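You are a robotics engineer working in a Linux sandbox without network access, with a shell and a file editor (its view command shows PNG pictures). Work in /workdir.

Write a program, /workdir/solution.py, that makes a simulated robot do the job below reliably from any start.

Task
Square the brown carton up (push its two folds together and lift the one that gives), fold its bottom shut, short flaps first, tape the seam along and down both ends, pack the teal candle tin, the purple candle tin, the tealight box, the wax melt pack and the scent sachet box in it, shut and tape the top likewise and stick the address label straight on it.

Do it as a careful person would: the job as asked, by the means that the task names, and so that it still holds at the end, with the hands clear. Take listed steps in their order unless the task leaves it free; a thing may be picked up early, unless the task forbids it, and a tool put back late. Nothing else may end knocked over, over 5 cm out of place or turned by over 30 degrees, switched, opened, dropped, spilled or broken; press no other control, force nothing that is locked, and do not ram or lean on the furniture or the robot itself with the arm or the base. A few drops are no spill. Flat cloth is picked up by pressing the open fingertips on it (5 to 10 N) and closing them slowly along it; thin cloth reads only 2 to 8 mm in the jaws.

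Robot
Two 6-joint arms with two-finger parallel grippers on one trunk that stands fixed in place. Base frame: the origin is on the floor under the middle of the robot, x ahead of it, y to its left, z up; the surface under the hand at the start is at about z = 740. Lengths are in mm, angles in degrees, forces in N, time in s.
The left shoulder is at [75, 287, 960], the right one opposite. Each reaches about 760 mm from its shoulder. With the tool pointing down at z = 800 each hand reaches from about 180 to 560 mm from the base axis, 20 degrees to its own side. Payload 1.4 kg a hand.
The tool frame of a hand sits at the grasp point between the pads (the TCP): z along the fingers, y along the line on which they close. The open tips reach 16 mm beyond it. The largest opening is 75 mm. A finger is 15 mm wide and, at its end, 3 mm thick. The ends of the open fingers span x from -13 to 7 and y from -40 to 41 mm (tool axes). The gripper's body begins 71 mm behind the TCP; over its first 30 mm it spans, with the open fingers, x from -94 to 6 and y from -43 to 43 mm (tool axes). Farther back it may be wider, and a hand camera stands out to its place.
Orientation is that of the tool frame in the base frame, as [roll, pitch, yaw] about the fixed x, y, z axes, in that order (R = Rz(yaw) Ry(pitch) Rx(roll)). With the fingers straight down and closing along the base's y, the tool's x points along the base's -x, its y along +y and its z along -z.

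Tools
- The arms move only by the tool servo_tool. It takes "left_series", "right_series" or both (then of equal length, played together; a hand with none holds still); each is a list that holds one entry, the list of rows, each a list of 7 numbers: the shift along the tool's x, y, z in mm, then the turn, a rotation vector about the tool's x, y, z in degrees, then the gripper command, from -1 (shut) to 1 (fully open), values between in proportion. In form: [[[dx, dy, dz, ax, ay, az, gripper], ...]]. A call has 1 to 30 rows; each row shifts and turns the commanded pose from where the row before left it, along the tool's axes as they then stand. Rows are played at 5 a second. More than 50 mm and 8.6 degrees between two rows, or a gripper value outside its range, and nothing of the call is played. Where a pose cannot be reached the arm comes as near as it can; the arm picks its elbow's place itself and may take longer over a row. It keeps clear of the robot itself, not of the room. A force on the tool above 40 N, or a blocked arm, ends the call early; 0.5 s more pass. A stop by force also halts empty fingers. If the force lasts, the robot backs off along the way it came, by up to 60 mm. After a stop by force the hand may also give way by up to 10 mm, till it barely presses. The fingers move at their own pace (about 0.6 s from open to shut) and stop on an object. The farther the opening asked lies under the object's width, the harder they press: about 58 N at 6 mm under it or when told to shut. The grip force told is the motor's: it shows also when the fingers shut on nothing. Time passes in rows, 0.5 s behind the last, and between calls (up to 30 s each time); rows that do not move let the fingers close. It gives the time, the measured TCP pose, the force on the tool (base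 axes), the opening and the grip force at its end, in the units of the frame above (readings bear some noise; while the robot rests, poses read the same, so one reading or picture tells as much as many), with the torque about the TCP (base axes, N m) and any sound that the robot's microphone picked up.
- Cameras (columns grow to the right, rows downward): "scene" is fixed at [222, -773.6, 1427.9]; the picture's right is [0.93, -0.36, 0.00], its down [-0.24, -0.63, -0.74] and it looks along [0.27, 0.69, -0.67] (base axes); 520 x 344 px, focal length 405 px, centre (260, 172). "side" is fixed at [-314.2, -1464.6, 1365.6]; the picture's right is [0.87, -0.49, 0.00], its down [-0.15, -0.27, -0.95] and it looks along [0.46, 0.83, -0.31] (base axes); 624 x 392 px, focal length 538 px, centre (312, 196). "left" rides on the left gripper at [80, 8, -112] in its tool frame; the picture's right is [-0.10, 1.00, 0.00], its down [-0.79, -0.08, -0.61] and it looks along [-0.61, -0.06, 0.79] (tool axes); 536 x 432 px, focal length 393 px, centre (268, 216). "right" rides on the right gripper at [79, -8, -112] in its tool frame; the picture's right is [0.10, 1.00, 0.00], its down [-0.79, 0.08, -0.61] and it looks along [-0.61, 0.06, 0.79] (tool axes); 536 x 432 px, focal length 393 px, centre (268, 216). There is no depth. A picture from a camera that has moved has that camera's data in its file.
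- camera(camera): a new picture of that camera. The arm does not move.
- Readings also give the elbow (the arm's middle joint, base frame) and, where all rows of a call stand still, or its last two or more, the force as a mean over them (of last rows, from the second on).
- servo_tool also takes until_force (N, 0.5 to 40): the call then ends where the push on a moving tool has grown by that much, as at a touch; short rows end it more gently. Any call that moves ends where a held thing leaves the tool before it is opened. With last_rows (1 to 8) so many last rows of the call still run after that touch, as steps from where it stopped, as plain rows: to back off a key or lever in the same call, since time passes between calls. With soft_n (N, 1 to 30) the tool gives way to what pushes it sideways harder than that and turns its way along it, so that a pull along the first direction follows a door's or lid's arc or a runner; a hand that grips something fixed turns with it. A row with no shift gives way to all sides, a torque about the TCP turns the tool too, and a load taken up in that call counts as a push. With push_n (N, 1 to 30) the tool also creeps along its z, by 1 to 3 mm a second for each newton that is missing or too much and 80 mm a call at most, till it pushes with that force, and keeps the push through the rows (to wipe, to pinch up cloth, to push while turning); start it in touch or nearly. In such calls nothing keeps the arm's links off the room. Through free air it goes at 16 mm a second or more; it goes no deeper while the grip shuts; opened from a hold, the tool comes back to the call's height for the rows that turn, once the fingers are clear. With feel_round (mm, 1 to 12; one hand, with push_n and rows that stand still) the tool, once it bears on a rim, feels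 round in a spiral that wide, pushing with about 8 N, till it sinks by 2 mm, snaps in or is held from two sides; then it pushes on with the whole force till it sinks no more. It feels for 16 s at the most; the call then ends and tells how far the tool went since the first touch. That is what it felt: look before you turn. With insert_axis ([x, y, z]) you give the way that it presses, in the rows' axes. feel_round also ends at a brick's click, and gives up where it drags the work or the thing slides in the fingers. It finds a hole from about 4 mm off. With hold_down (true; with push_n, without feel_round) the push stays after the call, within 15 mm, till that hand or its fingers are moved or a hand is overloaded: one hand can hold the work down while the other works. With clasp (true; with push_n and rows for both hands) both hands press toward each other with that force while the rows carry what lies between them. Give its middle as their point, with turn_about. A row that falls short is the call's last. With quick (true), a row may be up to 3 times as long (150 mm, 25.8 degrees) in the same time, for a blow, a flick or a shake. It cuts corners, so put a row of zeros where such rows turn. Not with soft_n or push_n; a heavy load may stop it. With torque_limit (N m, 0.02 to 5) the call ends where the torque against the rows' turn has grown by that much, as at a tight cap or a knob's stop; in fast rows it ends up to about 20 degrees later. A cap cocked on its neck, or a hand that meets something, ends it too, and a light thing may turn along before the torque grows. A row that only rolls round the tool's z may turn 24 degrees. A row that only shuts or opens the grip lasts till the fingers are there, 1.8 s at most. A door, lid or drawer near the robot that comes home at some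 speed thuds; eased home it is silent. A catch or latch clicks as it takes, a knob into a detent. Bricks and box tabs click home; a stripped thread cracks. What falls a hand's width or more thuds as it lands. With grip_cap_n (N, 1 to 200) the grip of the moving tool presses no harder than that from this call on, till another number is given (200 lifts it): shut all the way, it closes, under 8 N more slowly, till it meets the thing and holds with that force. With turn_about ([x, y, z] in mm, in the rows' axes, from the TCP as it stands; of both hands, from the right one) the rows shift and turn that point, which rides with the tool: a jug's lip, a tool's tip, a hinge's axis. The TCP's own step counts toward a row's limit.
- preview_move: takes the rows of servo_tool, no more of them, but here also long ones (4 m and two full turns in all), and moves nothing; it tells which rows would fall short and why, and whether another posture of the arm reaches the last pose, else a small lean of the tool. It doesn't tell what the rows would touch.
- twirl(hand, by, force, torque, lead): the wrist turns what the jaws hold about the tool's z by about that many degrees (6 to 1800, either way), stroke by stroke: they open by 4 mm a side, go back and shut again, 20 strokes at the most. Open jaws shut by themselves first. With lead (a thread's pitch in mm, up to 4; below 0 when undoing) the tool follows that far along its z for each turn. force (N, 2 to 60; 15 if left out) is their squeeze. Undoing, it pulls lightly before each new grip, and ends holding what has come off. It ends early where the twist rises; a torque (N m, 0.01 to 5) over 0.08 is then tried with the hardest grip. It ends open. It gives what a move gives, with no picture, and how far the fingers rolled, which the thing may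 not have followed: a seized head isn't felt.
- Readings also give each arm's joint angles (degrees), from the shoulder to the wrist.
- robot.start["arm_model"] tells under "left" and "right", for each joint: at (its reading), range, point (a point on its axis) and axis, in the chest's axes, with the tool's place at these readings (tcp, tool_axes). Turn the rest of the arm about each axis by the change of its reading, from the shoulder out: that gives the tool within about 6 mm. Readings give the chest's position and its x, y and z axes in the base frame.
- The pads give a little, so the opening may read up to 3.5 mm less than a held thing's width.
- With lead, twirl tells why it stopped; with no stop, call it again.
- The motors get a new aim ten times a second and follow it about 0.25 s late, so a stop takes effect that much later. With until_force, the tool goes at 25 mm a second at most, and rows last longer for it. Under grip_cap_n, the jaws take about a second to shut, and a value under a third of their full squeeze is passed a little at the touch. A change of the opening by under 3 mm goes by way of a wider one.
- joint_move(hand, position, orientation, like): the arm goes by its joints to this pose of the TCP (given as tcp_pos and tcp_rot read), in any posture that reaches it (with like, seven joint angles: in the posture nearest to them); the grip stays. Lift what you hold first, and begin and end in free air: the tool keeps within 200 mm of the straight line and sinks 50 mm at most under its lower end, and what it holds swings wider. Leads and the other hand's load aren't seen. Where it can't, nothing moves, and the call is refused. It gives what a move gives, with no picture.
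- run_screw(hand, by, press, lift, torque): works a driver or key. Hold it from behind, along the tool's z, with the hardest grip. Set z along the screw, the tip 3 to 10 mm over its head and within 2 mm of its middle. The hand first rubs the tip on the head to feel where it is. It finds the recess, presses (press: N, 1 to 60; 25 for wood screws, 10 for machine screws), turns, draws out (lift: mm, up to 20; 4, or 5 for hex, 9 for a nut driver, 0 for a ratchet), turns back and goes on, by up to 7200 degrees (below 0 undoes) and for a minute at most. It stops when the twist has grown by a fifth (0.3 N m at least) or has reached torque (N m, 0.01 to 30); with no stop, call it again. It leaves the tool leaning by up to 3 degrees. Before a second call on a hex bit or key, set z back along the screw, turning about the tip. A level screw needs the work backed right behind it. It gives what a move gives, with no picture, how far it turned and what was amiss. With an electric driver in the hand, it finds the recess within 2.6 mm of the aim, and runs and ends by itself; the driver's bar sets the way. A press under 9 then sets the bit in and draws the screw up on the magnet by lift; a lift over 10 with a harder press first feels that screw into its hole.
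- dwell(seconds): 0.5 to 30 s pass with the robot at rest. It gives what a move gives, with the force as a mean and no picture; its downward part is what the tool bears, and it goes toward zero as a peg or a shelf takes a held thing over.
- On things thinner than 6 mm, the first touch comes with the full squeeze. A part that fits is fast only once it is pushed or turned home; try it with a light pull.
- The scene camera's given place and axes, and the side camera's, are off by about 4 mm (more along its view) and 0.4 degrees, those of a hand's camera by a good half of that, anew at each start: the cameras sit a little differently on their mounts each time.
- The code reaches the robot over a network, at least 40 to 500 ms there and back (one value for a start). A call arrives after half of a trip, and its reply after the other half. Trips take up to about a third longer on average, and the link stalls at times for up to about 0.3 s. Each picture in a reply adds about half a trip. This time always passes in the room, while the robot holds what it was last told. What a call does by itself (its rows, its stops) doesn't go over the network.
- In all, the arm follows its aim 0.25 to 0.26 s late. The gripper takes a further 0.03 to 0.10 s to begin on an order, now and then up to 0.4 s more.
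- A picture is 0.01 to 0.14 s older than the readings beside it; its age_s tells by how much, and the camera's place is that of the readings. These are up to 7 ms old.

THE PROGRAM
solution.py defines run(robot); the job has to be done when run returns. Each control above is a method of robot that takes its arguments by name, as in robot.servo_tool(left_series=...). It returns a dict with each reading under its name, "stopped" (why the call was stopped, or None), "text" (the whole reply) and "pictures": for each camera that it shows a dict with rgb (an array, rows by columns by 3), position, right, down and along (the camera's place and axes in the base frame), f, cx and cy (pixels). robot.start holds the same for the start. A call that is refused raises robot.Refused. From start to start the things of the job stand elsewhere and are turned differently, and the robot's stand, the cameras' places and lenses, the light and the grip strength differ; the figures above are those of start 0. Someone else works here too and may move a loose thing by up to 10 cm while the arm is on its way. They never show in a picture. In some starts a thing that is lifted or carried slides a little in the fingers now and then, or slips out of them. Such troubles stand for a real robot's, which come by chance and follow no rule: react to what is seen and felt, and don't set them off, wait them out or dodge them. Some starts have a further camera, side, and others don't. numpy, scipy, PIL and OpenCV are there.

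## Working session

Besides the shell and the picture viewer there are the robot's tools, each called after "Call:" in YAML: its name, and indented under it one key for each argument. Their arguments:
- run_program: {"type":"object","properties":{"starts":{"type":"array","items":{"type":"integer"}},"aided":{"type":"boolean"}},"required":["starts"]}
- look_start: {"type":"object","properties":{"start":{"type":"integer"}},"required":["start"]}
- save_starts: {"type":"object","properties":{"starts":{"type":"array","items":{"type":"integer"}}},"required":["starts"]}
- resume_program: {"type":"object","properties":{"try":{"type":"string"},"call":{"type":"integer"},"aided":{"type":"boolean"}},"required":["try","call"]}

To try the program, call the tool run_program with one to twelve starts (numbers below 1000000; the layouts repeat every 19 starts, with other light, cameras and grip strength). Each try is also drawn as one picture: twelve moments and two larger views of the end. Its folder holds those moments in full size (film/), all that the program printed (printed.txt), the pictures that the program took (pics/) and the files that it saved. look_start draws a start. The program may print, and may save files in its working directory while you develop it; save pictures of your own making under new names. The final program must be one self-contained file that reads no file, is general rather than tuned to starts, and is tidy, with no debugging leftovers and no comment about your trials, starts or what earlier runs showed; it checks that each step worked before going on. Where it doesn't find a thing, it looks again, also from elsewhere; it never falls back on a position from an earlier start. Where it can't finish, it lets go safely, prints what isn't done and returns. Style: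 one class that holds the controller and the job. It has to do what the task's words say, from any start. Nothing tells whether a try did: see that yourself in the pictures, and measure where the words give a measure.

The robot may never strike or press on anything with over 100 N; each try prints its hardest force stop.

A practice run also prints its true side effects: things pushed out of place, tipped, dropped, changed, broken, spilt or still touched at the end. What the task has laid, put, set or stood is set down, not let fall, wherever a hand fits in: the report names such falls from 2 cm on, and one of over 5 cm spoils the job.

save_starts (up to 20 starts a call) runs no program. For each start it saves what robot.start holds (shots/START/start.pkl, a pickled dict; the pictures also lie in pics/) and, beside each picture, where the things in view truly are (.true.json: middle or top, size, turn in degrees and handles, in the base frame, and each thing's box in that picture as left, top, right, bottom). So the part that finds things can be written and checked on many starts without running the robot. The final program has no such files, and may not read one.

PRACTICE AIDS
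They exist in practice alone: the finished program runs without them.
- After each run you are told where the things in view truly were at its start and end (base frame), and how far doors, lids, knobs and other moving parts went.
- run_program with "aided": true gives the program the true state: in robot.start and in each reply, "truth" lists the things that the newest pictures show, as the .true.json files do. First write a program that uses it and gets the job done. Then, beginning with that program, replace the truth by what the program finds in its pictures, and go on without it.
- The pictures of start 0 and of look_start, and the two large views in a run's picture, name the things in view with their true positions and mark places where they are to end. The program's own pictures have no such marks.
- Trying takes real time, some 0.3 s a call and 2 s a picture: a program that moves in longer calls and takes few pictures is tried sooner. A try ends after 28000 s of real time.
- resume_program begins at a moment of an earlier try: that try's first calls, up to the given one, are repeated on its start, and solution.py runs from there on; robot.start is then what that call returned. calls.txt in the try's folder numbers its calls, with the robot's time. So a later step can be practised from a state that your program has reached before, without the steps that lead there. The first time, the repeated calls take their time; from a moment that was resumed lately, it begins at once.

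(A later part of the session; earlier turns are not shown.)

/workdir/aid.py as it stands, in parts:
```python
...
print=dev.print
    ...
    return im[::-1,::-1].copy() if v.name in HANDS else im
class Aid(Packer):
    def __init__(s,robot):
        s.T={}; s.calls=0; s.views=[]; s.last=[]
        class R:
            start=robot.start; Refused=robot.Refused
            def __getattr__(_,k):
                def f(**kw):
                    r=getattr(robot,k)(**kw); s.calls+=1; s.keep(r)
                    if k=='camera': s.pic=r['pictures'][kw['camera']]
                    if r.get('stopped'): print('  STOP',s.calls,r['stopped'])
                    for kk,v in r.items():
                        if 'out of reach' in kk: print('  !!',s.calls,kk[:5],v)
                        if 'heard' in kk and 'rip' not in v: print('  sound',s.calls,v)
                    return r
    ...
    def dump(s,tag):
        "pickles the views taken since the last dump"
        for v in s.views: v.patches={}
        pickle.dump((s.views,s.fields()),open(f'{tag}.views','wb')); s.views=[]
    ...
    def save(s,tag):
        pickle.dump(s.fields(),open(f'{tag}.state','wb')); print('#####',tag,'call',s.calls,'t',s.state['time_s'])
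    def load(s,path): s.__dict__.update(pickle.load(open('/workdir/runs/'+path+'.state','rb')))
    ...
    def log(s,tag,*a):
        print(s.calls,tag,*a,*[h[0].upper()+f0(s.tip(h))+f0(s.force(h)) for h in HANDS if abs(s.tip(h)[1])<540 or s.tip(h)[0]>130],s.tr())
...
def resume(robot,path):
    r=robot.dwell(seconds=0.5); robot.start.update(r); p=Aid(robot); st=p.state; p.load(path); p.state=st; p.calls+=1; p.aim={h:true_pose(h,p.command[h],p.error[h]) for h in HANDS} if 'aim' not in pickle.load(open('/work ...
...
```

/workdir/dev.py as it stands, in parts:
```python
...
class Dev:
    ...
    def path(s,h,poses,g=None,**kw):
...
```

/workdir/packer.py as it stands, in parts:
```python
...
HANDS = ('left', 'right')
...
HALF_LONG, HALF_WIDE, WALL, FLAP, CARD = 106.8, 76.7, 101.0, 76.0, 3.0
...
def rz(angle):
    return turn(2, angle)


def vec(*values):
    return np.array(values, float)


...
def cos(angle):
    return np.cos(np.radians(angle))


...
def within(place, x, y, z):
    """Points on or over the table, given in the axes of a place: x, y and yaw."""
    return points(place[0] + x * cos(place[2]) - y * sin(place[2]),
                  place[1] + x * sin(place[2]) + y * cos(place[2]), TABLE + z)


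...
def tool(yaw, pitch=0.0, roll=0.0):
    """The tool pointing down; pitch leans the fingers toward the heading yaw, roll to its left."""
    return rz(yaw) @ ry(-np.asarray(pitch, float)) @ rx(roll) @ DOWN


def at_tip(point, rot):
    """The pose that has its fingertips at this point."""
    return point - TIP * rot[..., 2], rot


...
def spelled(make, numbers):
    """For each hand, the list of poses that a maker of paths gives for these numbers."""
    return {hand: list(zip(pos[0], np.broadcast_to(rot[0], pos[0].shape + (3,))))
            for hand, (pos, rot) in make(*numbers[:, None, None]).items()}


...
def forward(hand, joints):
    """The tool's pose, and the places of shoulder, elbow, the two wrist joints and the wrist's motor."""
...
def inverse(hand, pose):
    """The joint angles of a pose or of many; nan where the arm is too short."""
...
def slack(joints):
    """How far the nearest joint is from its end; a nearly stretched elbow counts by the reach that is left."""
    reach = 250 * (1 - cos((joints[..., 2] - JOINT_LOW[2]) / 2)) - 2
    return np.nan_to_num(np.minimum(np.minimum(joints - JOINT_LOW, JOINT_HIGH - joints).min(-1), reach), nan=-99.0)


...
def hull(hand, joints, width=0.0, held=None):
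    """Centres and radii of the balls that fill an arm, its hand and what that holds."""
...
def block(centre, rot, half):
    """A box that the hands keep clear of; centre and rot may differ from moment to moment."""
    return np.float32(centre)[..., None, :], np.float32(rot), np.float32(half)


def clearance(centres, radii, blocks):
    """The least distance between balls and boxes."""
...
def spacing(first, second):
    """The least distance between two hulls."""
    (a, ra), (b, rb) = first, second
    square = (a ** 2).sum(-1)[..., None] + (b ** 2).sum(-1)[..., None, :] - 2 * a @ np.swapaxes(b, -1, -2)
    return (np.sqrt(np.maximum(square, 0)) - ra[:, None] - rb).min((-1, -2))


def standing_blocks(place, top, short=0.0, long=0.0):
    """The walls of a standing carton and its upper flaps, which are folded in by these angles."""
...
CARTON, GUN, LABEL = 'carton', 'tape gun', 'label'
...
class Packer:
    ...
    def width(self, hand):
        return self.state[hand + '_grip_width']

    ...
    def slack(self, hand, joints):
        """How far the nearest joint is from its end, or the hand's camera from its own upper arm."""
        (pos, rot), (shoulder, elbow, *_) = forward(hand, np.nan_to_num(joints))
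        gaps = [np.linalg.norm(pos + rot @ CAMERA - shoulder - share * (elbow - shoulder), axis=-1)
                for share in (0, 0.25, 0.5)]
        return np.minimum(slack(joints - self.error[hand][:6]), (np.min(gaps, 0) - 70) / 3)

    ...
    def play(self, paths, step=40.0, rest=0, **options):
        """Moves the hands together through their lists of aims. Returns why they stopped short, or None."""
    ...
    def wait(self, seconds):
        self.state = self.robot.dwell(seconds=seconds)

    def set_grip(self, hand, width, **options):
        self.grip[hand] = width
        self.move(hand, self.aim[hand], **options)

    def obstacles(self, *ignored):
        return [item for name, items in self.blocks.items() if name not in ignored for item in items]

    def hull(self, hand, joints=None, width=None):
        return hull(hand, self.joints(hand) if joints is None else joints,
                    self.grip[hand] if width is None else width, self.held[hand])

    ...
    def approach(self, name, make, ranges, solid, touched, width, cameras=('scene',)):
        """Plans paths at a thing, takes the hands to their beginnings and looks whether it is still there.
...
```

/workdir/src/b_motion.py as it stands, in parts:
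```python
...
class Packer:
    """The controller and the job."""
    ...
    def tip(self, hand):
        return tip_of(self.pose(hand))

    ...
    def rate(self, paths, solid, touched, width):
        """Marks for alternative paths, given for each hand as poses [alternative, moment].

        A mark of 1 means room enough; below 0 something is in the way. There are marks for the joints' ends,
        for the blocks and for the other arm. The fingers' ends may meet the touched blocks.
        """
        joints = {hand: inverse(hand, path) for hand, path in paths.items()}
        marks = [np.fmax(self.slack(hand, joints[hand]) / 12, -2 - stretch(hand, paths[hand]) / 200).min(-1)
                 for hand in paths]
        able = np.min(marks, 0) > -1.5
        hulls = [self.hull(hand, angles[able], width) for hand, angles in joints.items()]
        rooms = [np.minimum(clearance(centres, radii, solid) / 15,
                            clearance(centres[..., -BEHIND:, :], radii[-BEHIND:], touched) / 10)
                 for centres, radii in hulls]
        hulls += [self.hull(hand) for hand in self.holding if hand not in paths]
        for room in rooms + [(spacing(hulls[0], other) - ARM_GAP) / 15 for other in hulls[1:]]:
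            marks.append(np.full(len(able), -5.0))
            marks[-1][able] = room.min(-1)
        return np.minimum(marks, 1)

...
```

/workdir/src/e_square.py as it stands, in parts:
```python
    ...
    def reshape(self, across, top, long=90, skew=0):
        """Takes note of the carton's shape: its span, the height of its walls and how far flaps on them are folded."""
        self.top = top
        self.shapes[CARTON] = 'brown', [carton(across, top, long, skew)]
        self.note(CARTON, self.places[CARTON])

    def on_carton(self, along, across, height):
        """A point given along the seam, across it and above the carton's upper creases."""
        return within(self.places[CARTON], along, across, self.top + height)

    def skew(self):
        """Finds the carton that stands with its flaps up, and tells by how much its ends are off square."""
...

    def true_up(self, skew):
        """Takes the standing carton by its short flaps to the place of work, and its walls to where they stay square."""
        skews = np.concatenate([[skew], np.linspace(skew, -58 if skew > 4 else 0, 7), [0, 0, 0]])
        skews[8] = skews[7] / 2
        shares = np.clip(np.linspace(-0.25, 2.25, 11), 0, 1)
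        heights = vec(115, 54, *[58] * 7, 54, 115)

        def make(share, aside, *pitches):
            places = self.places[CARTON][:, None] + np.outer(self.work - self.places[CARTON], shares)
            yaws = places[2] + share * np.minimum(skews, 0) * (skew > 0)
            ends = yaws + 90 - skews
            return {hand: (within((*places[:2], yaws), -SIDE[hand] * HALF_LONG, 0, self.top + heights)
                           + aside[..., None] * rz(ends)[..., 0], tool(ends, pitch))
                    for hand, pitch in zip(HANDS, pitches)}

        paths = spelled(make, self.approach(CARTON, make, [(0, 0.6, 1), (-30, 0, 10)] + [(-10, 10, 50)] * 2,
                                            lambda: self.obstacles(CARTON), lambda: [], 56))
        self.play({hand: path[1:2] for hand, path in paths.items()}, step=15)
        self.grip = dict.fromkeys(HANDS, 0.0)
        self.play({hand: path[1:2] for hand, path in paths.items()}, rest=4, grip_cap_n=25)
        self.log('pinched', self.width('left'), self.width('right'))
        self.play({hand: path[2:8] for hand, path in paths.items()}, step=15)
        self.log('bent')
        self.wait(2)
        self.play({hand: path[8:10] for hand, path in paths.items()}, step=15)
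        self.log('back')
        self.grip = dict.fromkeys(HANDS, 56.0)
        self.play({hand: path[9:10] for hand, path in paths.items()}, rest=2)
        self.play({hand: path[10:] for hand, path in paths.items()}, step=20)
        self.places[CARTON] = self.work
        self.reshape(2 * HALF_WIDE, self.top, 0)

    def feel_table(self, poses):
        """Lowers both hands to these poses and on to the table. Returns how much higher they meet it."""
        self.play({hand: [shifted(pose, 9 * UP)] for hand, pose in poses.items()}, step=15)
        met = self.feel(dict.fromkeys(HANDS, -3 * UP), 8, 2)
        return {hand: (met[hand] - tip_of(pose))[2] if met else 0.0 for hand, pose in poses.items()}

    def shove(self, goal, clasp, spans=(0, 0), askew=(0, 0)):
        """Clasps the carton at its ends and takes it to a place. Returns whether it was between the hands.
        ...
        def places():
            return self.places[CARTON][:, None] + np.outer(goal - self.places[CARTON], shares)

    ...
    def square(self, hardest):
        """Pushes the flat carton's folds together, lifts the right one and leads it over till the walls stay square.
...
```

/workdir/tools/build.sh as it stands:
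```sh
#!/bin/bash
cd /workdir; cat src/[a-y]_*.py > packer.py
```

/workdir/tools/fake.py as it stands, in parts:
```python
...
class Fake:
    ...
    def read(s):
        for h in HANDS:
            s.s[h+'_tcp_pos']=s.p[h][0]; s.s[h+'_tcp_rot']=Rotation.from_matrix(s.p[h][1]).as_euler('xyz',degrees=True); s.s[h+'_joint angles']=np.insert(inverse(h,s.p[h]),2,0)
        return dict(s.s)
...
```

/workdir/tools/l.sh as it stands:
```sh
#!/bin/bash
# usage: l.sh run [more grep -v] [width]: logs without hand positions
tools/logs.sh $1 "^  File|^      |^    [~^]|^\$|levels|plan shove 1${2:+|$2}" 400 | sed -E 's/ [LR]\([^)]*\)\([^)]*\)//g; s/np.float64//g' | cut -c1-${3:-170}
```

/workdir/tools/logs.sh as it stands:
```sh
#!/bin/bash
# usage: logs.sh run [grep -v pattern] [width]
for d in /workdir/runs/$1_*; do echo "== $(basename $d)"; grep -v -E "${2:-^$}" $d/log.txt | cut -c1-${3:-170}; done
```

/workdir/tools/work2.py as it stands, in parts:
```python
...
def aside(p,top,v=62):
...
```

```bash
cd /workdir; python3 - <<'E'
s=open('src/e_square.py').read()
old=s[s.index("    def true_up"):s.index("    def feel_table")]
new='''    def true_up(self, skew):
        """Turns the standing carton's right end by its flap till the walls stay square. The left hand backs it."""
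        farthest = -64 if skew > 0 else 2
        skews = np.concatenate([[skew], np.linspace(skew, farthest, 7), [farthest / 2, 0, 0]])
        heights, gaps = vec(110, 54, *[56] * 7, 54, 110), vec(35, 10, 6, 4, 2, 0, -2, -2, 2, 6, 35)

        def make(share, aside, pitch, *stance):
            x, y, yaw = self.places[CARTON]
            place = x, y, yaw + share * (skews - skew * (np.arange(11) < 8))
            ends = place[2] + 90 - skews
            return {'left': at_tip(within(place, -30, -HALF_WIDE * cos(skews) - gaps, self.top - 10), tool(*stance)),
                    'right': (within(place, HALF_LONG, 0, self.top + heights) + aside[..., None] * rz(ends)[..., 0],
                              tool(ends, pitch))}

        def touched():
            return standing_blocks(self.places[CARTON], self.top)[4:6]

        ranges = [(0, 0.1, 0.4), (-30, 0, 10), (-10, 10, 45), (-60, -15, 50), (25, 45, 70), (-20, 20, 60)]
        paths = spelled(make, self.approach(CARTON, make, ranges, lambda: self.obstacles(CARTON), touched, 0))
        self.set_grip('right', 56)
        self.play({hand: path[1:2] for hand, path in paths.items()}, step=15)
        self.set_grip('right', 0, rest=2, grip_cap_n=200)
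        self.log('pinched', self.width('right'))
        self.play({hand: path[2:8] for hand, path in paths.items()}, step=15)
        self.log('bent')
        self.wait(2)
        self.play({hand: path[8:10] for hand, path in paths.items()}, step=15)
        self.log('back')
        self.set_grip('right', 56)
        self.play({hand: path[10:] for hand, path in paths.items()}, step=20)

'''
s=s.replace(old,new)
open('src/e_square.py','w').write(s)
E
tools/build.sh; cat > solution.py <<'E'
import sys; sys.path.insert(0,'/workdir')
from aid import *
@main
def run(robot):
    p=resume(robot,'053_start17/flip1')
    p.work=vec(458,-125,-57.6)
    print(p.shove(vec(440,-135,-60),(0,100),(0,0),(-12,0)))
    for a in range(2):
        s=p.skew(); p.true_up(s); p.log('end')
    p.skew(); p.save('true')
E
```

```text
(no output)
```

Call:
resume_program:
  try: "053_start17"
  call: 168
  aided: true

```text
start 17: the program ran to its end; ended at 360 s after 18 calls; force stops 0; side effects: none; picture: runs/056_start17/film.png
truly, at the start (base frame, mm): brown carton middle [523.0, -275.0, 742.0], turned -90.0 degrees; candle tin middle [574.0, -93.0, 759.0], turned 18.0 degrees; brown carton inside top [478.0, -275.0, 818.0], turned -90.0 degrees; candle tin middle [519.0, 170.0, 759.0], turned 50.0 degrees; tealight box middle [378.0, 59.0, 758.0], turned 87.0 degrees; wax melt pack middle [459.0, -36.0, 752.0], turned -107.0 degrees; scent sachet box middle [629.0, 112.0, 751.0], turned 145.0 degrees; address label middle [666.0, -40.0, 815.0], turned -90.0 degrees; brown carton left bottom flap middle [438.0, -245.0, 748.0], turned to 0.0 degrees (shut 90.0, open 0.0); brown carton front bottom flap middle [434.0, -275.0, 742.0], turned to 0.0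 degrees (shut 90.0, open 0.0); brown carton left wall middle [523.0, -245.0, 748.0], turned to 2.0 degrees (shut 90.0, open 0.0); brown carton back bottom flap middle [434.0, -425.0, 751.0], turned to 0.0 degrees (shut 90.0, open 0.0); brown carton left top flap middle [608.0, -245.0, 748.0], turned to 0.0 degrees (shut 90.0, open 0.0); brown carton right bottom flap middle [438.0, -455.0, 744.0], turned to -0.0 degrees (shut 90.0, open 0.0); brown carton back wall middle [523.0, -425.0, 751.0], turned to 178.0 degrees (shut 90.0, open 0.0); brown carton front top flap middle [612.0, -275.0, 742.0], turned to 0.0 degrees (shut 90.0, open 0.0)
truly, at the end (base frame, mm): brown carton middle [406.0, -155.0, 866.0], turned -49.0 degrees; candle tin middle [564.0, 274.0, 759.0], turned 19.0 degrees; tealight box middle [413.0, 164.0, 758.0], turned 160.0 degrees; wax melt pack middle [422.0, 262.0, 752.0], turned -14.0 degrees; address label middle [666.0, -40.0, 815.0], turned -90.0 degrees; brown carton left bottom flap middle [410.0, -52.0, 951.0], turned to 0.0 degrees (shut 90.0, open 0.0); brown carton left wall middle [410.0, -52.0, 866.0], turned to 64.8 degrees (shut 90.0, open 0.0); brown carton front bottom flap middle [407.0, -155.0, 955.0], turned to 0.2 degrees (shut 90.0, open 0.0); brown carton left top flap middle [410.0, -52.0, 782.0], turned to 0.0 degrees (shut 90.0, open 0.0); brown carton back bottom flap middle [553.0, -111.0, 955.0], turned to 0.0 degrees (shut 90.0, open 0.0); brown carton back wall middle [553.0, -111.0, 866.0], turned to 115.2 degrees (shut 90.0, open 0.0); brown carton front top flap middle [407.0, -155.0, 778.0], turned to 0.5 degrees (shut 90.0, open 0.0); brown carton right bottom flap middle [549.0, -214.0, 951.0], turned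 to 0.4 degrees (shut 90.0, open 0.0); brown carton back top flap middle [553.0, -111.0, 778.0], turned to 0.2 degrees (shut 90.0, open 0.0); brown carton right wall middle [550.0, -214.0, 866.0], turned to 64.8 degrees (shut 90.0, open 0.0)
truly, parts that move: brown carton left bottom flap turns from 90 (shut) to 0 (open) degrees: 0 at the start, 0 to 0 on the way, 0 at the end; brown carton front bottom flap turns from 90 (shut) to 0 (open) degrees: 0 at the start, 0 to 0.2 on the way, 0.2 at the end; brown carton left wall turns from 90 (shut) to 0 (open) degrees: 2 at the start, 2 to 83.3 on the way, 64.8 at the end; brown carton back bottom flap turns from 90 (shut) to 0 (open) degrees: 0 at the start, 0 to 0 on the way, 0 at the end; brown carton left top flap turns from 90 (shut) to 0 (open) degrees: 0 at the start, 0 to 0 on the way, 0 at the end; brown carton right bottom flap turns from 90 (shut) to 0 (open) degrees: -0 at the start, -0 to 0.4 on the way, 0.4 at the end; brown carton back wall turns from 90 (shut) to 0 (open) degrees: 178 at the start, 96.7 to 178 on the way, 115.2 at the end; brown carton front top flap turns from 90 (shut) to 0 (open) degrees: 0 at the start, 0 to 0.5 on the way, 0.5 at the end
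EXC
```

```bash
cd /workdir; tools/l.sh 056 'plan shove 0.[6-9]|met|clasped|shoved'
```

```text
== 056_start17
172 spot carton (465 -131 -60) moved (-1 -3 0) 0.78 0.60 err (-8 3 -0)
181 released C(406 -155 866)y-49t90 kw=115 lw=65 rw=65
True
186 skew [ 475.8 -127.1  -47.6   23.5] [1.  1.  0.9] [(23.5), (23.4), (23.6)] C(406 -155 866)y-49t90 kw=115 lw=65 rw=65
186 plan true_up -1.14 [  0.   2.  37. -11.  53.   7.] 0.7s
    why left slack 12@10 q[ 68.  52.  53.  46. 136.  47.]; solid 56 robot ball -10 moment 10; touched -11 1 ball -21 moment 6; gap 43@1
    why right slack 6@7 q[  1.  41.  51.  82.  53. -82.]; solid 88 robot ball -1 moment 7; touched 15 1 ball -36 moment 7; gap 43@1
Traceback (most recent call last):
packer.Failed: there is no room for the hands at the carton
```

```bash
cd /workdir; python3 - <<'E'
s=open('src/e_square.py').read()
old=s[s.index("        def make(share, aside, pitch, *stance)"):s.index("        paths = spelled(make, self.approach(CARTON, make, ranges, lambda: self.obstacles(CARTON), touched, 0))")]
new='''        front = -HALF_WIDE * cos(skews)

        def make(aside, pitch, *stance):
            ends = self.places[CARTON][2] + 90 - skews
            return {'left': at_tip(self.on_carton(-30, front - gaps, -10), tool(*stance)),
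                    'right': (self.on_carton(HALF_LONG, 0, heights) + aside[..., None] * rz(ends)[..., 0],
                              tool(ends, pitch))}

        def touched():
            return [block(self.on_carton(0, front, -50), rz(self.places[CARTON][2]), (170, 2, 126))]

        ranges = [(-30, 0, 10), (-10, 10, 45), (-60, -15, 50), (25, 45, 70), (-20, 20, 60)]
'''
s=s.replace("vec(35, 10, 6, 4, 2, 0, -2, -2, 2, 6, 35)\n\n"+old,"vec(35, 10, 6, 4, 2, 0, -2, -2, 2, 6, 35)\n"+new)
open('src/e_square.py','w').write(s)
E
tools/build.sh; cat tools/fake.py
```

```text
"a kinematic stand-in for the robot, to check plans without the simulator"
import sys,pickle; sys.path.insert(0,'/workdir')
from packer import *
class Fake:
    class Refused(Exception): pass
    def __init__(s,start=9,poses=None):
        s.start=pickle.load(open(f'/workdir/shots/{start}/start.pkl','rb')); s.s=dict(s.start); s.rows=0
        s.p={h:(vec(*s.s[h+'_tcp_pos']),Rotation.from_euler('xyz',s.s[h+'_tcp_rot'],degrees=True).as_matrix()) for h in HANDS}
        if poses: s.p=poses; s.start=s.read()
    def read(s):
        for h in HANDS:
            s.s[h+'_tcp_pos']=s.p[h][0]; s.s[h+'_tcp_rot']=Rotation.from_matrix(s.p[h][1]).as_euler('xyz',degrees=True); s.s[h+'_joint angles']=np.insert(inverse(h,s.p[h]),2,0)
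        return dict(s.s)
    def servo_tool(s,**kw):
        for h in HANDS:
            for r in kw.get(h+'_series',[[]])[0]:
                assert np.linalg.norm(r[:3])<=50 and np.linalg.norm(r[3:6])<=8.6
                p,R=s.p[h]; s.p[h]=(p+R@r[:3],R@Rotation.from_rotvec(r[3:6],degrees=True).as_matrix()); s.s[h+'_grip_width']=(r[6]+1)*37.5; s.rows+=1
                if slack(inverse(h,s.p[h]))<0: print('fake: out of range',h,inverse(h,s.p[h]).round())
        return s.read()
    def camera(s,camera): return {}
    def dwell(s,**k): return s.read()
```

Call:
resume_program:
  try: "053_start17"
  call: 168
  aided: true

```text
start 17: the program ran to its end; ended at 360 s after 18 calls; force stops 0; side effects: none; picture: runs/057_start17/film.png
truly, at the start (base frame, mm): brown carton middle [523.0, -275.0, 742.0], turned -90.0 degrees; candle tin middle [574.0, -93.0, 759.0], turned 18.0 degrees; brown carton inside top [478.0, -275.0, 818.0], turned -90.0 degrees; candle tin middle [519.0, 170.0, 759.0], turned 50.0 degrees; tealight box middle [378.0, 59.0, 758.0], turned 87.0 degrees; wax melt pack middle [459.0, -36.0, 752.0], turned -107.0 degrees; scent sachet box middle [629.0, 112.0, 751.0], turned 145.0 degrees; address label middle [666.0, -40.0, 815.0], turned -90.0 degrees; brown carton left bottom flap middle [438.0, -245.0, 748.0], turned to 0.0 degrees (shut 90.0, open 0.0); brown carton front bottom flap middle [434.0, -275.0, 742.0], turned to 0.0 degrees (shut 90.0, open 0.0); brown carton left wall middle [523.0, -245.0, 748.0], turned to 2.0 degrees (shut 90.0, open 0.0); brown carton back bottom flap middle [434.0, -425.0, 751.0], turned to 0.0 degrees (shut 90.0, open 0.0); brown carton left top flap middle [608.0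, -245.0, 748.0], turned to 0.0 degrees (shut 90.0, open 0.0); brown carton right bottom flap middle [438.0, -455.0, 744.0], turned to -0.0 degrees (shut 90.0, open 0.0); brown carton back wall middle [523.0, -425.0, 751.0], turned to 178.0 degrees (shut 90.0, open 0.0); brown carton front top flap middle [612.0, -275.0, 742.0], turned to 0.0 degrees (shut 90.0, open 0.0)
truly, at the end (base frame, mm): brown carton middle [403.0, -156.0, 866.0], turned -48.0 degrees; candle tin middle [564.0, 274.0, 759.0], turned 19.0 degrees; tealight box middle [413.0, 164.0, 758.0], turned 160.0 degrees; wax melt pack middle [422.0, 262.0, 752.0], turned -14.0 degrees; address label middle [666.0, -40.0, 815.0], turned -90.0 degrees; brown carton left bottom flap middle [406.0, -54.0, 951.0], turned to 0.0 degrees (shut 90.0, open 0.0); brown carton left wall middle [406.0, -54.0, 866.0], turned to 64.0 degrees (shut 90.0, open 0.0); brown carton front bottom flap middle [403.0, -155.0, 955.0], turned to 0.2 degrees (shut 90.0, open 0.0); brown carton left top flap middle [406.0, -54.0, 782.0], turned to 0.0 degrees (shut 90.0, open 0.0); brown carton back bottom flap middle [550.0, -112.0, 955.0], turned to 0.0 degrees (shut 90.0, open 0.0); brown carton back wall middle [550.0, -112.0, 866.0], turned to 116.0 degrees (shut 90.0, open 0.0); brown carton front top flap middle [403.0, -155.0, 778.0], turned to 0.5 degrees (shut 90.0, open 0.0); brown carton right bottom flap middle [547.0, -214.0, 951.0], turned to 0.4 degrees (shut 90.0, open 0.0); brown carton back top flap middle [550.0, -112.0, 778.0], turned to 0.2 degrees (shut 90.0, open 0.0); brown carton right wall middle [547.0, -214.0, 866.0], turned to 64.0 degrees (shut 90.0, open 0.0)
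truly, parts that move: brown carton left bottom flap turns from 90 (shut) to 0 (open) degrees: 0 at the start, 0 to 0 on the way, 0 at the end; brown carton front bottom flap turns from 90 (shut) to 0 (open) degrees: 0 at the start, 0 to 0.2 on the way, 0.2 at the end; brown carton left wall turns from 90 (shut) to 0 (open) degrees: 2 at the start, 2 to 83.3 on the way, 64 at the end; brown carton back bottom flap turns from 90 (shut) to 0 (open) degrees: 0 at the start, 0 to 0 on the way, 0 at the end; brown carton left top flap turns from 90 (shut) to 0 (open) degrees: 0 at the start, 0 to 0 on the way, 0 at the end; brown carton right bottom flap turns from 90 (shut) to 0 (open) degrees: -0 at the start, -0 to 0.4 on the way, 0.4 at the end; brown carton back wall turns from 90 (shut) to 0 (open) degrees: 178 at the start, 96.7 to 178 on the way, 116 at the end; brown carton front top flap turns from 90 (shut) to 0 (open) degrees: 0 at the start, 0 to 0.5 on the way, 0.5 at the end
EXC
```

```bash
cd /workdir; tools/l.sh 057 'plan shove 0.[6-9]|met|clasped|shoved'
```

```text
== 057_start17
172 spot carton (465 -131 -60) moved (-1 -2 0) 0.77 0.58 err (-8 3 -0)
181 released C(403 -156 866)y-48t90 kw=116 lw=64 rw=64
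True
186 skew [ 472.8 -128.1  -46.8   24.7] [0.9 0.9 0.9] [(24.7), (24.6), (24.8)] C(403 -156 866)y-48t90 kw=116 lw=64 rw=64
186 plan true_up -5.00 [  0.  17. -26.  48.  13.] 0.1s
    why left slack 13@10 q[ 67.  51.  53.  44. 130.  36.]; solid 67 robot ball -10 moment 10; touched -5 0 ball -20 moment 6; gap nan@0
    why right slack -99@0 q[11. nan nan nan 88. -7.]; gap nan@0
Traceback (most recent call last):
packer.Failed: there is no room for the hands at the carton
```

```bash
cd /workdir; python3 - <<'E'
s=open('src/b_motion.py').read()
s=s.replace('''        able = np.min(marks, 0) > -1.5
''','''        reach = np.min(marks, 0)
        able = reach > -1.5
''').replace("marks.append(np.full(len(able), -5.0))","marks.append(reach.copy())")
open('src/b_motion.py','w').write(s)
s=open('src/e_square.py').read()
s=s.replace("(-10, 10, 45), (-60, -15, 50), (25, 45, 70), (-20, 20, 60)]","(-10, 25, 50), (-100, -45, 40), (5, 30, 65), (-10, 35, 70)]")
open('src/e_square.py','w').write(s)
E
cat > tools/dry.py <<'E'
"plans on a saved state with the kinematic stand-in"
import sys; sys.path.insert(0,'/workdir'); sys.path.insert(0,'/workdir/tools')
import aid,dev,builtins
from aid import *
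from fake import Fake
aid.print=builtins.print
class Dry(Aid):
    def __init__(s,path):
        st=pickle.load(open('/workdir/runs/'+path+'.state','rb'))
        r=Fake(17,dict(st['command'])); Packer.__init__(s,r); s.__dict__.update(st); s.state=r.start; s.state['stopped']=None; r.s['stopped']=None
    def look(s,c): return None
    def spot(s,n,v): return True
    def log(s,*a): pass
    def cam(s,c): pass
    def feel(s,steps,count,give): return {h:s.tip(h)+(17 if np.abs(steps[h][2])<1 else 9)*steps[h]/np.linalg.norm(steps[h]) for h in steps}
E
tools/build.sh; cat > /tmp/t.py <<'E'
from dry import *
for place,sk in (((473,-128,-47),25),((466,-129,-60),8),((440,-125,-55),15),((470,-150,-65),12),((410,-125,-57),-10),((460,-110,-50),20)):
    p=Dry('053_start17/flip1'); p.places[CARTON]=vec(*place); p.reshape(2*HALF_WIDE,177,0,sk)
    try: p.true_up(sk)
    except Failed as e: builtins.print(e)
E
cd tools; PYTHONPATH=. python3 /tmp/t.py 2>&1 | cut -c1-170
```

```text
Traceback (most recent call last):
  File "/tmp/t.py", line 1, in <module>
    from dry import *
  File "/workdir/tools/dry.py", line 3, in <module>
    import aid,dev,builtins
  File "/workdir/aid.py", line 4, in <module>
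    from packer import *
  File "/workdir/packer.py", line 8, in <module>
    import cv2
ModuleNotFoundError: No module named 'cv2'
```

```bash
cd /workdir; echo $PYTHONPATH; mv /tmp/t.py tools/t.py; python3 tools/t.py 2>&1 | cut -c1-170
```

```text
168 plan true_up -4.78 [  1.  19. -60.  37.  32.] 0.1s
    why left slack 13@10 q[ 68.  51.  54.  42. 126.   8.]; solid 77 robot ball -1 moment 10; touched -6 0 ball -17 moment 6; gap nan@0
    why right slack -99@0 q[11. nan nan nan 88. -7.]; gap nan@0
there is no room for the hands at the carton
168 plan true_up -0.77 [ 10.  34. -58.  35.  37.] 0.8s
    why left slack 13@10 q[ 70.  52.  54.  49. 134.  14.]; solid 78 robot ball -1 moment 7; touched 11 0 ball -42 moment 7; gap 42@7
    why right slack -8@7 q[  4.  51.  33.  96.  56. -90.]; solid 83 robot ball -1 moment 7; touched 18 0 ball -42 moment 7; gap 42@7
there is no room for the hands at the carton
168 plan true_up -0.52 [  9.  27. -52.  37.  35.] 0.8s
    why left slack 13@10 q[ 72.  51.  53.  52. 135.  22.]; solid 64 robot ball -10 moment 10; touched 9 0 ball -42 moment 6; gap 27@10
    why right slack -5@7 q[  8.  45.  42.  93.  63. -91.]; solid 85 robot ball -1 moment 7; touched 19 0 ball -42 moment 7; gap 27@10
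fake: out of range right [  8.  43.  45.  88.  67. -80.]
fake: out of range right [  8.  45.  42.  92.  67. -85.]
fake: out of range right [  8.  47.  38.  96.  67. -90.]
fake: out of range right [  8.  45.  42.  92.  67. -85.]
fake: out of range right [  8.  43.  46.  88.  67. -80.]
168 plan true_up -0.28 [ 10.  34. -62.  33.  36.] 0.7s
    why left slack 13@10 q[ 69.  51.  54.  46. 130.   8.]; solid 76 robot ball -1 moment 7; touched 10 0 ball -40 moment 6; gap 40@1
    why right slack -2@7 q[  1.  46.  43.  90.  56. -88.]; solid 86 robot ball -1 moment 7; touched 18 0 ball -42 moment 7; gap 40@1
fake: out of range right [  1.  48.  39.  93.  59. -87.]
168 plan true_up 1.00 [  2.  37. -55.  36.  37.] 0.3s
168 plan true_up -4.71 [  0.  25. -58.  33.  33.] 0.1s
    why left slack 13@10 q[ 68.  50.  54.  49. 128.  11.]; solid 78 robot ball -1 moment 10; touched 2 0 ball -17 moment 7; gap nan@6
    why right slack -99@6 q[ 10.  nan  nan  nan  66. -79.]; gap nan@6
there is no room for the hands at the carton
```

```bash
cd /workdir; python3 - <<'E'
s=open('src/e_square.py').read()
old=s[s.index("        heights, gaps = vec(110"):s.index("        paths = spelled(make, self.approach(CARTON, make, ranges, lambda: self.obstacles(CARTON), touched, 0))")]
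new='''        heights, gaps = vec(102, 42, *[44] * 7, 42, 102), vec(35, 10, 6, 4, 2, 0, -2, -2, 2, 6, 35)
        front = -HALF_WIDE * cos(skews)

        def places():
            yaws = self.places[CARTON][2] + 0.5 * np.minimum(skews, 0) * (skew > 0)
            return *within((*self.on_carton(-30, front[0], 0)[:2], yaws), 30, -front, 0).T[:2], yaws

        def make(aside, pitch, *stance):
            ends = places()[2] + 90 - skews
            pinch = within(places(), HALF_LONG, 0, self.top + heights) + aside[..., None] * rz(ends)[..., 0]
            return {'left': at_tip(within(places(), -30, front - gaps, self.top - 10), tool(*stance)),
                    'right': (pinch, tool(ends, pitch))}

        def touched():
            return [block(within(places(), 0, front, 126), rz(places()[2]), (170, 2, 126))]

        ranges = [(-30, 0, 10), (-10, 35, 50), (-100, -45, 40), (5, 30, 65), (-10, 35, 70)]
'''
s=s.replace(old,new)
open('src/e_square.py','w').write(s)
E
tools/build.sh; python3 tools/t.py 2>&1 | grep -v fake | cut -c1-170
```

```text
168 plan true_up 0.83 [ 10.  36. -70.  35.  43.] 0.7s
168 plan true_up 1.00 [ -2.  27. -60.  45.  44.] 0.2s
168 plan true_up 1.00 [  1.  25. -46.  48.  32.] 0.2s
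168 plan true_up 0.99 [  1.  28. -69.  33.  49.] 0.2s
168 plan true_up 1.00 [  2.  42. -57.  34.  39.] 0.3s
168 plan true_up 0.90 [  3.  31. -55.  45.  36.] 0.2s
```

Call:
resume_program:
  try: "053_start17"
  call: 168
  aided: true

```text
start 17: the program ran to its end; ended at 430 s after 41 calls; force stops 0; side effects: none; picture: runs/058_start17/film.png
truly, at the start (base frame, mm): brown carton middle [523.0, -275.0, 742.0], turned -90.0 degrees; candle tin middle [574.0, -93.0, 759.0], turned 18.0 degrees; brown carton inside top [478.0, -275.0, 818.0], turned -90.0 degrees; candle tin middle [519.0, 170.0, 759.0], turned 50.0 degrees; tealight box middle [378.0, 59.0, 758.0], turned 87.0 degrees; wax melt pack middle [459.0, -36.0, 752.0], turned -107.0 degrees; scent sachet box middle [629.0, 112.0, 751.0], turned 145.0 degrees; address label middle [666.0, -40.0, 815.0], turned -90.0 degrees; brown carton left bottom flap middle [438.0, -245.0, 748.0], turned to 0.0 degrees (shut 90.0, open 0.0); brown carton front bottom flap middle [434.0, -275.0, 742.0], turned to 0.0 degrees (shut 90.0, open 0.0); brown carton left wall middle [523.0, -245.0, 748.0], turned to 2.0 degrees (shut 90.0, open 0.0); brown carton back bottom flap middle [434.0, -425.0, 751.0], turned to 0.0 degrees (shut 90.0, open 0.0); brown carton left top flap middle [608.0, -245.0, 748.0], turned to 0.0 degrees (shut 90.0, open 0.0); brown carton right bottom flap middle [438.0, -455.0, 744.0], turned to -0.0 degrees (shut 90.0, open 0.0); brown carton back wall middle [523.0, -425.0, 751.0], turned to 178.0 degrees (shut 90.0, open 0.0); brown carton front top flap middle [612.0, -275.0, 742.0], turned to 0.0 degrees (shut 90.0, open 0.0)
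truly, at the end (base frame, mm): brown carton middle [418.0, -187.0, 866.0], turned -50.0 degrees; candle tin middle [564.0, 274.0, 759.0], turned 19.0 degrees; tealight box middle [413.0, 164.0, 758.0], turned 160.0 degrees; wax melt pack middle [422.0, 262.0, 752.0], turned -14.0 degrees; address label middle [666.0, -40.0, 815.0], turned -90.0 degrees; brown carton front bottom flap middle [418.0, -187.0, 955.0], turned to 0.2 degrees (shut 90.0, open 0.0); brown carton right bottom flap middle [544.0, -218.0, 951.0], turned to 0.2 degrees (shut 90.0, open 0.0); brown carton front top flap middle [418.0, -187.0, 778.0], turned to 0.5 degrees (shut 90.0, open 0.0); brown carton left wall middle [407.0, -53.0, 866.0], turned to 91.9 degrees (shut 90.0, open 0.0); brown carton left bottom flap middle [407.0, -53.0, 951.0], turned to 0.0 degrees (shut 90.0, open 0.0); brown carton back bottom flap middle [533.0, -85.0, 955.0], turned to 0.0 degrees (shut 90.0, open 0.0); brown carton right wall middle [544.0, -218.0, 866.0], turned to 91.9 degrees (shut 90.0, open 0.0); brown carton left top flap middle [407.0, -53.0, 782.0], turned to 0.0 degrees (shut 90.0, open 0.0); brown carton back wall middle [533.0, -85.0, 866.0], turned to 88.1 degrees (shut 90.0, open 0.0); brown carton right top flap middle [544.0, -218.0, 782.0], turned to -0.0 degrees (shut 90.0, open 0.0); brown carton back top flap middle [533.0, -85.0, 778.0], turned to 0.3 degrees (shut 90.0, open 0.0)
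truly, parts that move: brown carton left bottom flap turns from 90 (shut) to 0 (open) degrees: 0 at the start, 0 to 0 on the way, 0 at the end; brown carton front bottom flap turns from 90 (shut) to 0 (open) degrees: 0 at the start, 0 to 0.2 on the way, 0.2 at the end; brown carton left wall turns from 90 (shut) to 0 (open) degrees: 2 at the start, 2 to 135 on the way, 91.9 at the end; brown carton back bottom flap turns from 90 (shut) to 0 (open) degrees: 0 at the start, 0 to 0 on the way, 0 at the end; brown carton left top flap turns from 90 (shut) to 0 (open) degrees: 0 at the start, 0 to 0 on the way, 0 at the end; brown carton right bottom flap turns from 90 (shut) to 0 (open) degrees: -0 at the start, -0.8 to 0.4 on the way, 0.2 at the end; brown carton back wall turns from 90 (shut) to 0 (open) degrees: 178 at the start, 45 to 178 on the way, 88.1 at the end; brown carton front top flap turns from 90 (shut) to 0 (open) degrees: 0 at the start, 0 to 0.5 on the way, 0.5 at the end
EXC
```

```bash
cd /workdir; tools/l.sh 058 'plan shove 0.[6-9]|met|clasped|shoved'
```

```text
== 058_start17
172 spot carton (465 -132 -60) moved (-1 -3 0) 0.78 0.62 err (-7 3 0)
181 released C(396 -159 866)y-48t90 kw=116 lw=64 rw=64
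True
186 skew [ 464.9 -131.1  -46.4   24. ] [0.9 0.9 0.9] [(24.0), (23.9), (24.2)] C(396 -159 866)y-48t90 kw=116 lw=64 rw=64
186 plan true_up 0.88 [ 10.  35. -58.  42.  37.] 0.7s
189 spot carton (463 -133 -47) moved (-2 -2 -1) 0.96 0.77 err (-7 4 1)
192 pinched 2.4 C(404 -158 867)y-52t90 kw=110 lw=70 rw=70
193 bent C(426 -254 868)y-65t81 kw=45 lw=135 rw=135
195 back C(418 -186 867)y-50t90 kw=88 lw=92 rw=92
  !! 197 left  row 3 (row 3: the arm would meet the other arm; short by 10.0 mm and 0.0 degrees)
  !! 197 right row 3 (row 3: the arm would meet the other arm; short by 19.0 mm and 0.0 degrees)
197 end C(418 -187 866)y-50t90 kw=88 lw=92 rw=92
  !! 198 left  row 1 (row 1: the arm would meet the other arm; short by 33.0 mm and 0.0 degrees)
205 skew [ 471.8 -129.5  -48.4   -2.9] [1. 1. 1.] [(-2.8), (-2.9), (-2.8)] C(418 -187 866)y-50t90 kw=88 lw=92 rw=92
205 plan true_up 1.00 [  6.  38. -69.  40.  50.] 0.2s
  !! 207 right row 26 (row 26: the arm would meet the other arm; short by 12.0 mm and 1.0 degrees)
  !! 208 right row 1 (row 1: the arm would meet the other arm; short by 12.0 mm and 1.0 degrees)
  !! 209 right row 1 (row 1: the arm would meet the other arm; short by 12.0 mm and 1.0 degrees)
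Traceback (most recent call last):
packer.Failed: the right hand was stopped on its way
```

```bash
cd /workdir; python3 - <<'E'
s=open('aid.py').read()
s=s.replace("""if 'out of reach' in kk: print('  !!',s.calls,kk[:5],v)""","""if 'out of reach' in kk: print('  !!',s.calls,kk[:5],v[:90],near(r) if 'other arm' in v else '')""")
s=s.replace("class Aid(Packer):","""def near(r):
    H=[]
    for h in HANDS:
        pose=(vec(*r[h+'_tcp_pos']),Rotation.from_euler('xyz',r[h+'_tcp_rot'],degrees=True).as_matrix()); H.append(hull(h,inverse(h,pose),r[h+'_grip_width']))
    (a,ra),(b,rb)=H; D=np.linalg.norm(a[:,None]-b,axis=-1)-ra[:,None]-rb; i,j=np.unravel_index(D.argmin(),D.shape)
    open('/workdir/view/meets.txt','a').write(repr([r[h+k] for h in HANDS for k in('_tcp_pos','_tcp_rot','_grip_width')])+'\\n')
    return f'gap {D.min():.0f} balls {i-len(a)},{j-len(b)}'
class Aid(Packer):""")
open('aid.py','w').write(s)
E
grep -n "19[6-9]\|20[6-9]" runs/058_start17/calls.txt | cut -c1-200 | head; ls runs/058_start17/film
```

```text
81:81 196.4 s servo_tool
82:82 198.2 s servo_tool
83:83 198.4 s camera
90:90 206.2 s servo_tool
91:91 207.1 s servo_tool
92:92 208.1 s servo_tool
93:93 209.0 s servo_tool
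196:196 385.9 s servo_tool
197:197 387.2 s servo_tool
198:198 389.5 s servo_tool
00_320s.png
01_331s.png
02_331s.png
03_350s.png
04_354s.png
05_354s.png
06_370s.png
07_370s.png
08_398s.png
09_409s.png
10_409s.png
11_430s.png
```

```bash
cd /workdir; cat tools/hull.py | head -12; grep -l preview_move runs/*/solution.py; for f in $(grep -l preview_move runs/*/solution.py | tail -1); do cat $f | head -50; d=$(dirname $f); ls $d; head -c 900 $d/log.txt; done
```

```text
import sys,pickle; sys.path.insert(0,'/workdir'); sys.path.insert(0,'/workdir/tools')
from kin import *; from rect import *; from mont import mont
def view(s,h,cam='side',sc=4):
    st=pickle.load(open(f'shots/{s}/start.pkl','rb')); c=load(f'shots/{s}/pics/000_{cam}.png')
    q=np.delete(st[h+'_joint angles'],2); p,R,P=fk(h,q,True)
    u=proj(c,p-100*R[:,2]-20*R[:,0]); d=(p-c['position'])@c['along']; k=c['f']/d
    # resample into the tool's xz plane
    X,Z=np.meshgrid(np.arange(130,-170,-.5),np.arange(-290,30,.5))
    uv=(proj(c,p+X[...,None]*R[:,0]+Z[...,None]*R[:,2])-.5).astype(np.float32)
    im=cv2.remap(c['bgr'],uv[...,0],uv[...,1],cv2.INTER_CUBIC); im=np.clip(im*1.8,0,255).astype(np.uint8)
    for x in range(-160,130,20):
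        cv2.putText(im,str(x),(int((130-x)*2)-12,12),0,.35,(0,0,255),1)
runs/002_start0/solution.py
runs/022_start9/solution.py
import sys; sys.path.insert(0,'/workdir'); sys.path.insert(0,'/workdir/src')
from a_head import *
import dev,pickle
def run(robot):
    d=dev.Dev(robot); rng=np.random.default_rng(0); out=[]
    d.mv('left',[300,400,950],tool(0,10)); d.mv('right',[330,-300,900],tool(0,10))
    def probe(h,goal,tag):
        q0=inverse(h,d.cmd[h]); q1=inverse(h,goal)
        Q=[q0+(q1-q0)*t for t in np.linspace(0,1,31)[1:]]
        rows=dev.torows(*d.cmd[h],[forward(h,q)[0] for q in Q],d.g[h])
        r=robot.preview_move(**{h+'_series':[rows]}); out.append((tag,h,np.array(Q),r['text'],d.cmd['left']))
    n=0
    while n<50:
        g=(vec(rng.uniform(140,260),rng.uniform(-450,0),rng.uniform(760,960)),tool(rng.uniform(-60,60),rng.uniform(-10,45),rng.uniform(-40,40)))
        if slack(inverse('right',g))>3: probe('right',g,'base'); n+=1
    d.mv('left',[400,-20,920],tool(-20,25,-15),g=-1); d.mv('right',[400,-330,920],tool(0,10),g=-1)
    n=0
    while n<50:
        g=(vec(rng.uniform(330,460),rng.uniform(-90,0),rng.uniform(880,1000)),tool(rng.uniform(-60,90),rng.uniform(0,60),rng.uniform(-40,40)))
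        if slack(inverse('right',g))>3: probe('right',g,'arm'); n+=1
    pickle.dump(out,open('probe.pkl','wb'))
calls.txt
film
film.png
log.txt
pics
printed.txt
probe.pkl
raw.pkl
solution.py
1 l (300 400 950) p(298.1 401.0 949.2) (0 10 0) F(1 1 0) w75.0  
2 r (330 -300 900) p(329.0 -301.0 900.1) (-0 10 -0) F(-0 1 1) w75.2  
3 l (400 -20 920) p(399.2 -18.7 920.2) (-20 25 -15) F(-3 3 -1) w0.2  
4 r (400 -330 920) p(400.0 -331.5 919.6) (-0 10 -0) F(-2 0 -1) w0.0  
```

```bash
cd /workdir; cat > solution.py <<'E'
import sys; sys.path.insert(0,'/workdir')
from packer import *
import pickle,re
def run(robot):
    p=Packer(robot); rng=np.random.default_rng(0); out=[]
    home={'left':(vec(330,230,1000),tool(-30,15)),'right':(vec(380,-400,1000),tool(0,15))}
    p.grip=dict.fromkeys(HANDS,0.0); p.play({h:[home[h]] for h in HANDS})
    while len(out)<700:
        c=vec(rng.uniform(350,520),rng.uniform(-220,-40),rng.uniform(800,980))
        g={'left':(c+rng.normal((-30,30,0),45),tool(rng.uniform(-110,30),rng.uniform(0,60),rng.uniform(-50,60))),
           'right':(c+rng.normal((30,-30,0),45),tool(rng.uniform(-40,110),rng.uniform(-10,55),rng.uniform(-45,45)))}
        q={h:inverse(h,g[h]) for h in HANDS}
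        if min(slack(q[h]) for h in HANDS)<5: continue
        t=np.linspace(0,1,200)[:,None]; Q={h:inverse(h,home[h])*(1-t)+q[h]*t for h in HANDS}
        H={h:hull(h,Q[h],0) for h in HANDS}; gap=spacing(H['left'],H['right'])
        if gap.min()>-3 or min(clearance(*H[h],p.blocks['robot']).min() for h in HANDS)<15: continue
        a=np.argmax(gap<70); b=np.argmax(gap<-3); ks=np.unique(np.concatenate([np.linspace(0,a,6)[1:],np.linspace(a,b,25)]).astype(int))
        rows={}
        for h in HANDS:
            P=[p.command[h]]+[forward(h,Q[h][k])[0] for k in ks]
            rows[h+'_series']=[[[*(x[1].T@(y[0]-x[0])).tolist(),*Rotation.from_matrix(x[1].T@y[1]).as_rotvec(degrees=True).tolist(),-1.0] for x,y in zip(P,P[1:])]]
        r=robot.preview_move(**rows); out.append(({h:Q[h][ks] for h in HANDS},gap[ks],r['text']))
    pickle.dump(out,open('probe.pkl','wb'))
E
```

```text
(no output)
```

Call:
run_program:
  starts: [9]

```text
start 9: the program ran to its end; ended at 109 s after 701 calls; force stops 0; side effects: none; picture: runs/059_start9/film.png
truly, at the start (base frame, mm): brown carton middle [330.0, -148.0, 742.0], turned -85.0 degrees; candle tin middle [482.0, 55.0, 759.0], turned 5.0 degrees; brown carton inside top [286.0, -152.0, 818.0], turned -85.0 degrees; candle tin middle [619.0, -39.0, 759.0], turned 9.0 degrees; tealight box middle [387.0, 107.0, 758.0], turned 85.0 degrees; wax melt pack middle [412.0, 224.0, 752.0], turned 83.0 degrees; scent sachet box middle [397.0, 337.0, 751.0], turned -169.0 degrees; address label middle [586.0, 162.0, 815.0], turned -98.0 degrees; brown carton left bottom flap middle [243.0, -126.0, 748.0], turned to 0.0 degrees (shut 90.0, open 0.0); brown carton left wall middle [327.0, -118.0, 748.0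], turned to 2.0 degrees (shut 90.0, open 0.0); brown carton front bottom flap middle [242.0, -156.0, 742.0], turned to 0.0 degrees (shut 90.0, open 0.0); brown carton left top flap middle [412.0, -110.0, 748.0], turned to 0.0 degrees (shut 90.0, open 0.0); brown carton front top flap middle [419.0, -139.0, 742.0], turned to 0.0 degrees (shut 90.0, open 0.0); label feeder middle [619.0, 157.0, 777.0], turned -98.0 degrees; brown carton back bottom flap middle [256.0, -306.0, 751.0], turned to 0.0 degrees (shut 90.0, open 0.0); brown carton back wall middle [344.0, -297.0, 751.0], turned to 178.0 degrees (shut 90.0, open 0.0)
truly, at the end (base frame, mm): brown carton middle [330.0, -148.0, 742.0], turned -85.0 degrees; candle tin middle [482.0, 55.0, 759.0], turned 5.0 degrees; brown carton inside top [286.0, -152.0, 818.0], turned -85.0 degrees; candle tin middle [619.0, -39.0, 759.0], turned 9.0 degrees; tealight box middle [387.0, 107.0, 758.0], turned 85.0 degrees; wax melt pack middle [412.0, 224.0, 752.0], turned 83.0 degrees; scent sachet box middle [397.0, 337.0, 751.0], turned -169.0 degrees; address label middle [586.0, 162.0, 815.0], turned -98.0 degrees; brown carton right wall middle [347.0, -327.0, 744.0], turned to 2.0 degrees (shut 90.0, open 0.0); brown carton back wall middle [344.0, -297.0, 751.0], turned to 178.0 degrees (shut 90.0, open 0.0); brown carton right top flap middle [432.0, -319.0, 744.0], turned to -0.0 degrees (shut 90.0, open 0.0); brown carton back top flap middle [433.0, -289.0, 751.0], turned to 0.0 degrees (shut 90.0, open 0.0); brown carton right bottom flap middle [263.0, -335.0, 744.0], turned to -0.0 degrees (shut 90.0, open 0.0); brown carton back bottom flap middle [256.0, -306.0, 751.0], turned to 0.0 degrees (shut 90.0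, open 0.0); red tape gun middle [484.0, -563.0, 769.0], turned 27.0 degrees; brown carton front top flap middle [419.0, -139.0, 742.0], turned to 0.0 degrees (shut 90.0, open 0.0)
truly, parts that move: brown carton left bottom flap turns from 90 (shut) to 0 (open) degrees: 0 at the start, 0 to 0 on the way, 0 at the end; brown carton left wall turns from 90 (shut) to 0 (open) degrees: 2 at the start, 2 to 2 on the way, 2 at the end; brown carton front bottom flap turns from 90 (shut) to 0 (open) degrees: 0 at the start, 0 to 0 on the way, 0 at the end; brown carton left top flap turns from 90 (shut) to 0 (open) degrees: 0 at the start, 0 to 0 on the way, 0 at the end; brown carton front top flap turns from 90 (shut) to 0 (open) degrees: 0 at the start, 0 to 0 on the way, 0 at the end; brown carton back bottom flap turns from 90 (shut) to 0 (open) degrees: 0 at the start, 0 to 0 on the way, 0 at the end; brown carton back wall turns from 90 (shut) to 0 (open) degrees: 178 at the start, 178 to 178 on the way, 178 at the end; brown carton right wall turns from 90 (shut) to 0 (open) degrees: 2 at the start, 2 to 2 on the way, 2 at the end
```

```bash
cd /workdir; python3 - <<'E'
import pickle
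o=pickle.load(open('runs/059_start9/probe.pkl','rb'))
for x in o[:2]: print(x[1].round(), x[2][:600])
E
```

```text
[442. 352. 256. 158.  69.  66.  63.  61.  58.  54.  51.  48.  46.  43.
  38.  36.  33.  31.  29.  25.  23.  22.  19.  16.  11.   8.   5.   2.
  -4.] every row is in reach
[451. 362. 263. 159.  69.  67.  62.  57.  53.  51.  48.  45.  43.  42.
  40.  38.  32.  29.  23.  17.  11.   9.   4.   0.  -2.  -2.  -2.  -1.
  -3.] every row is in reach
```

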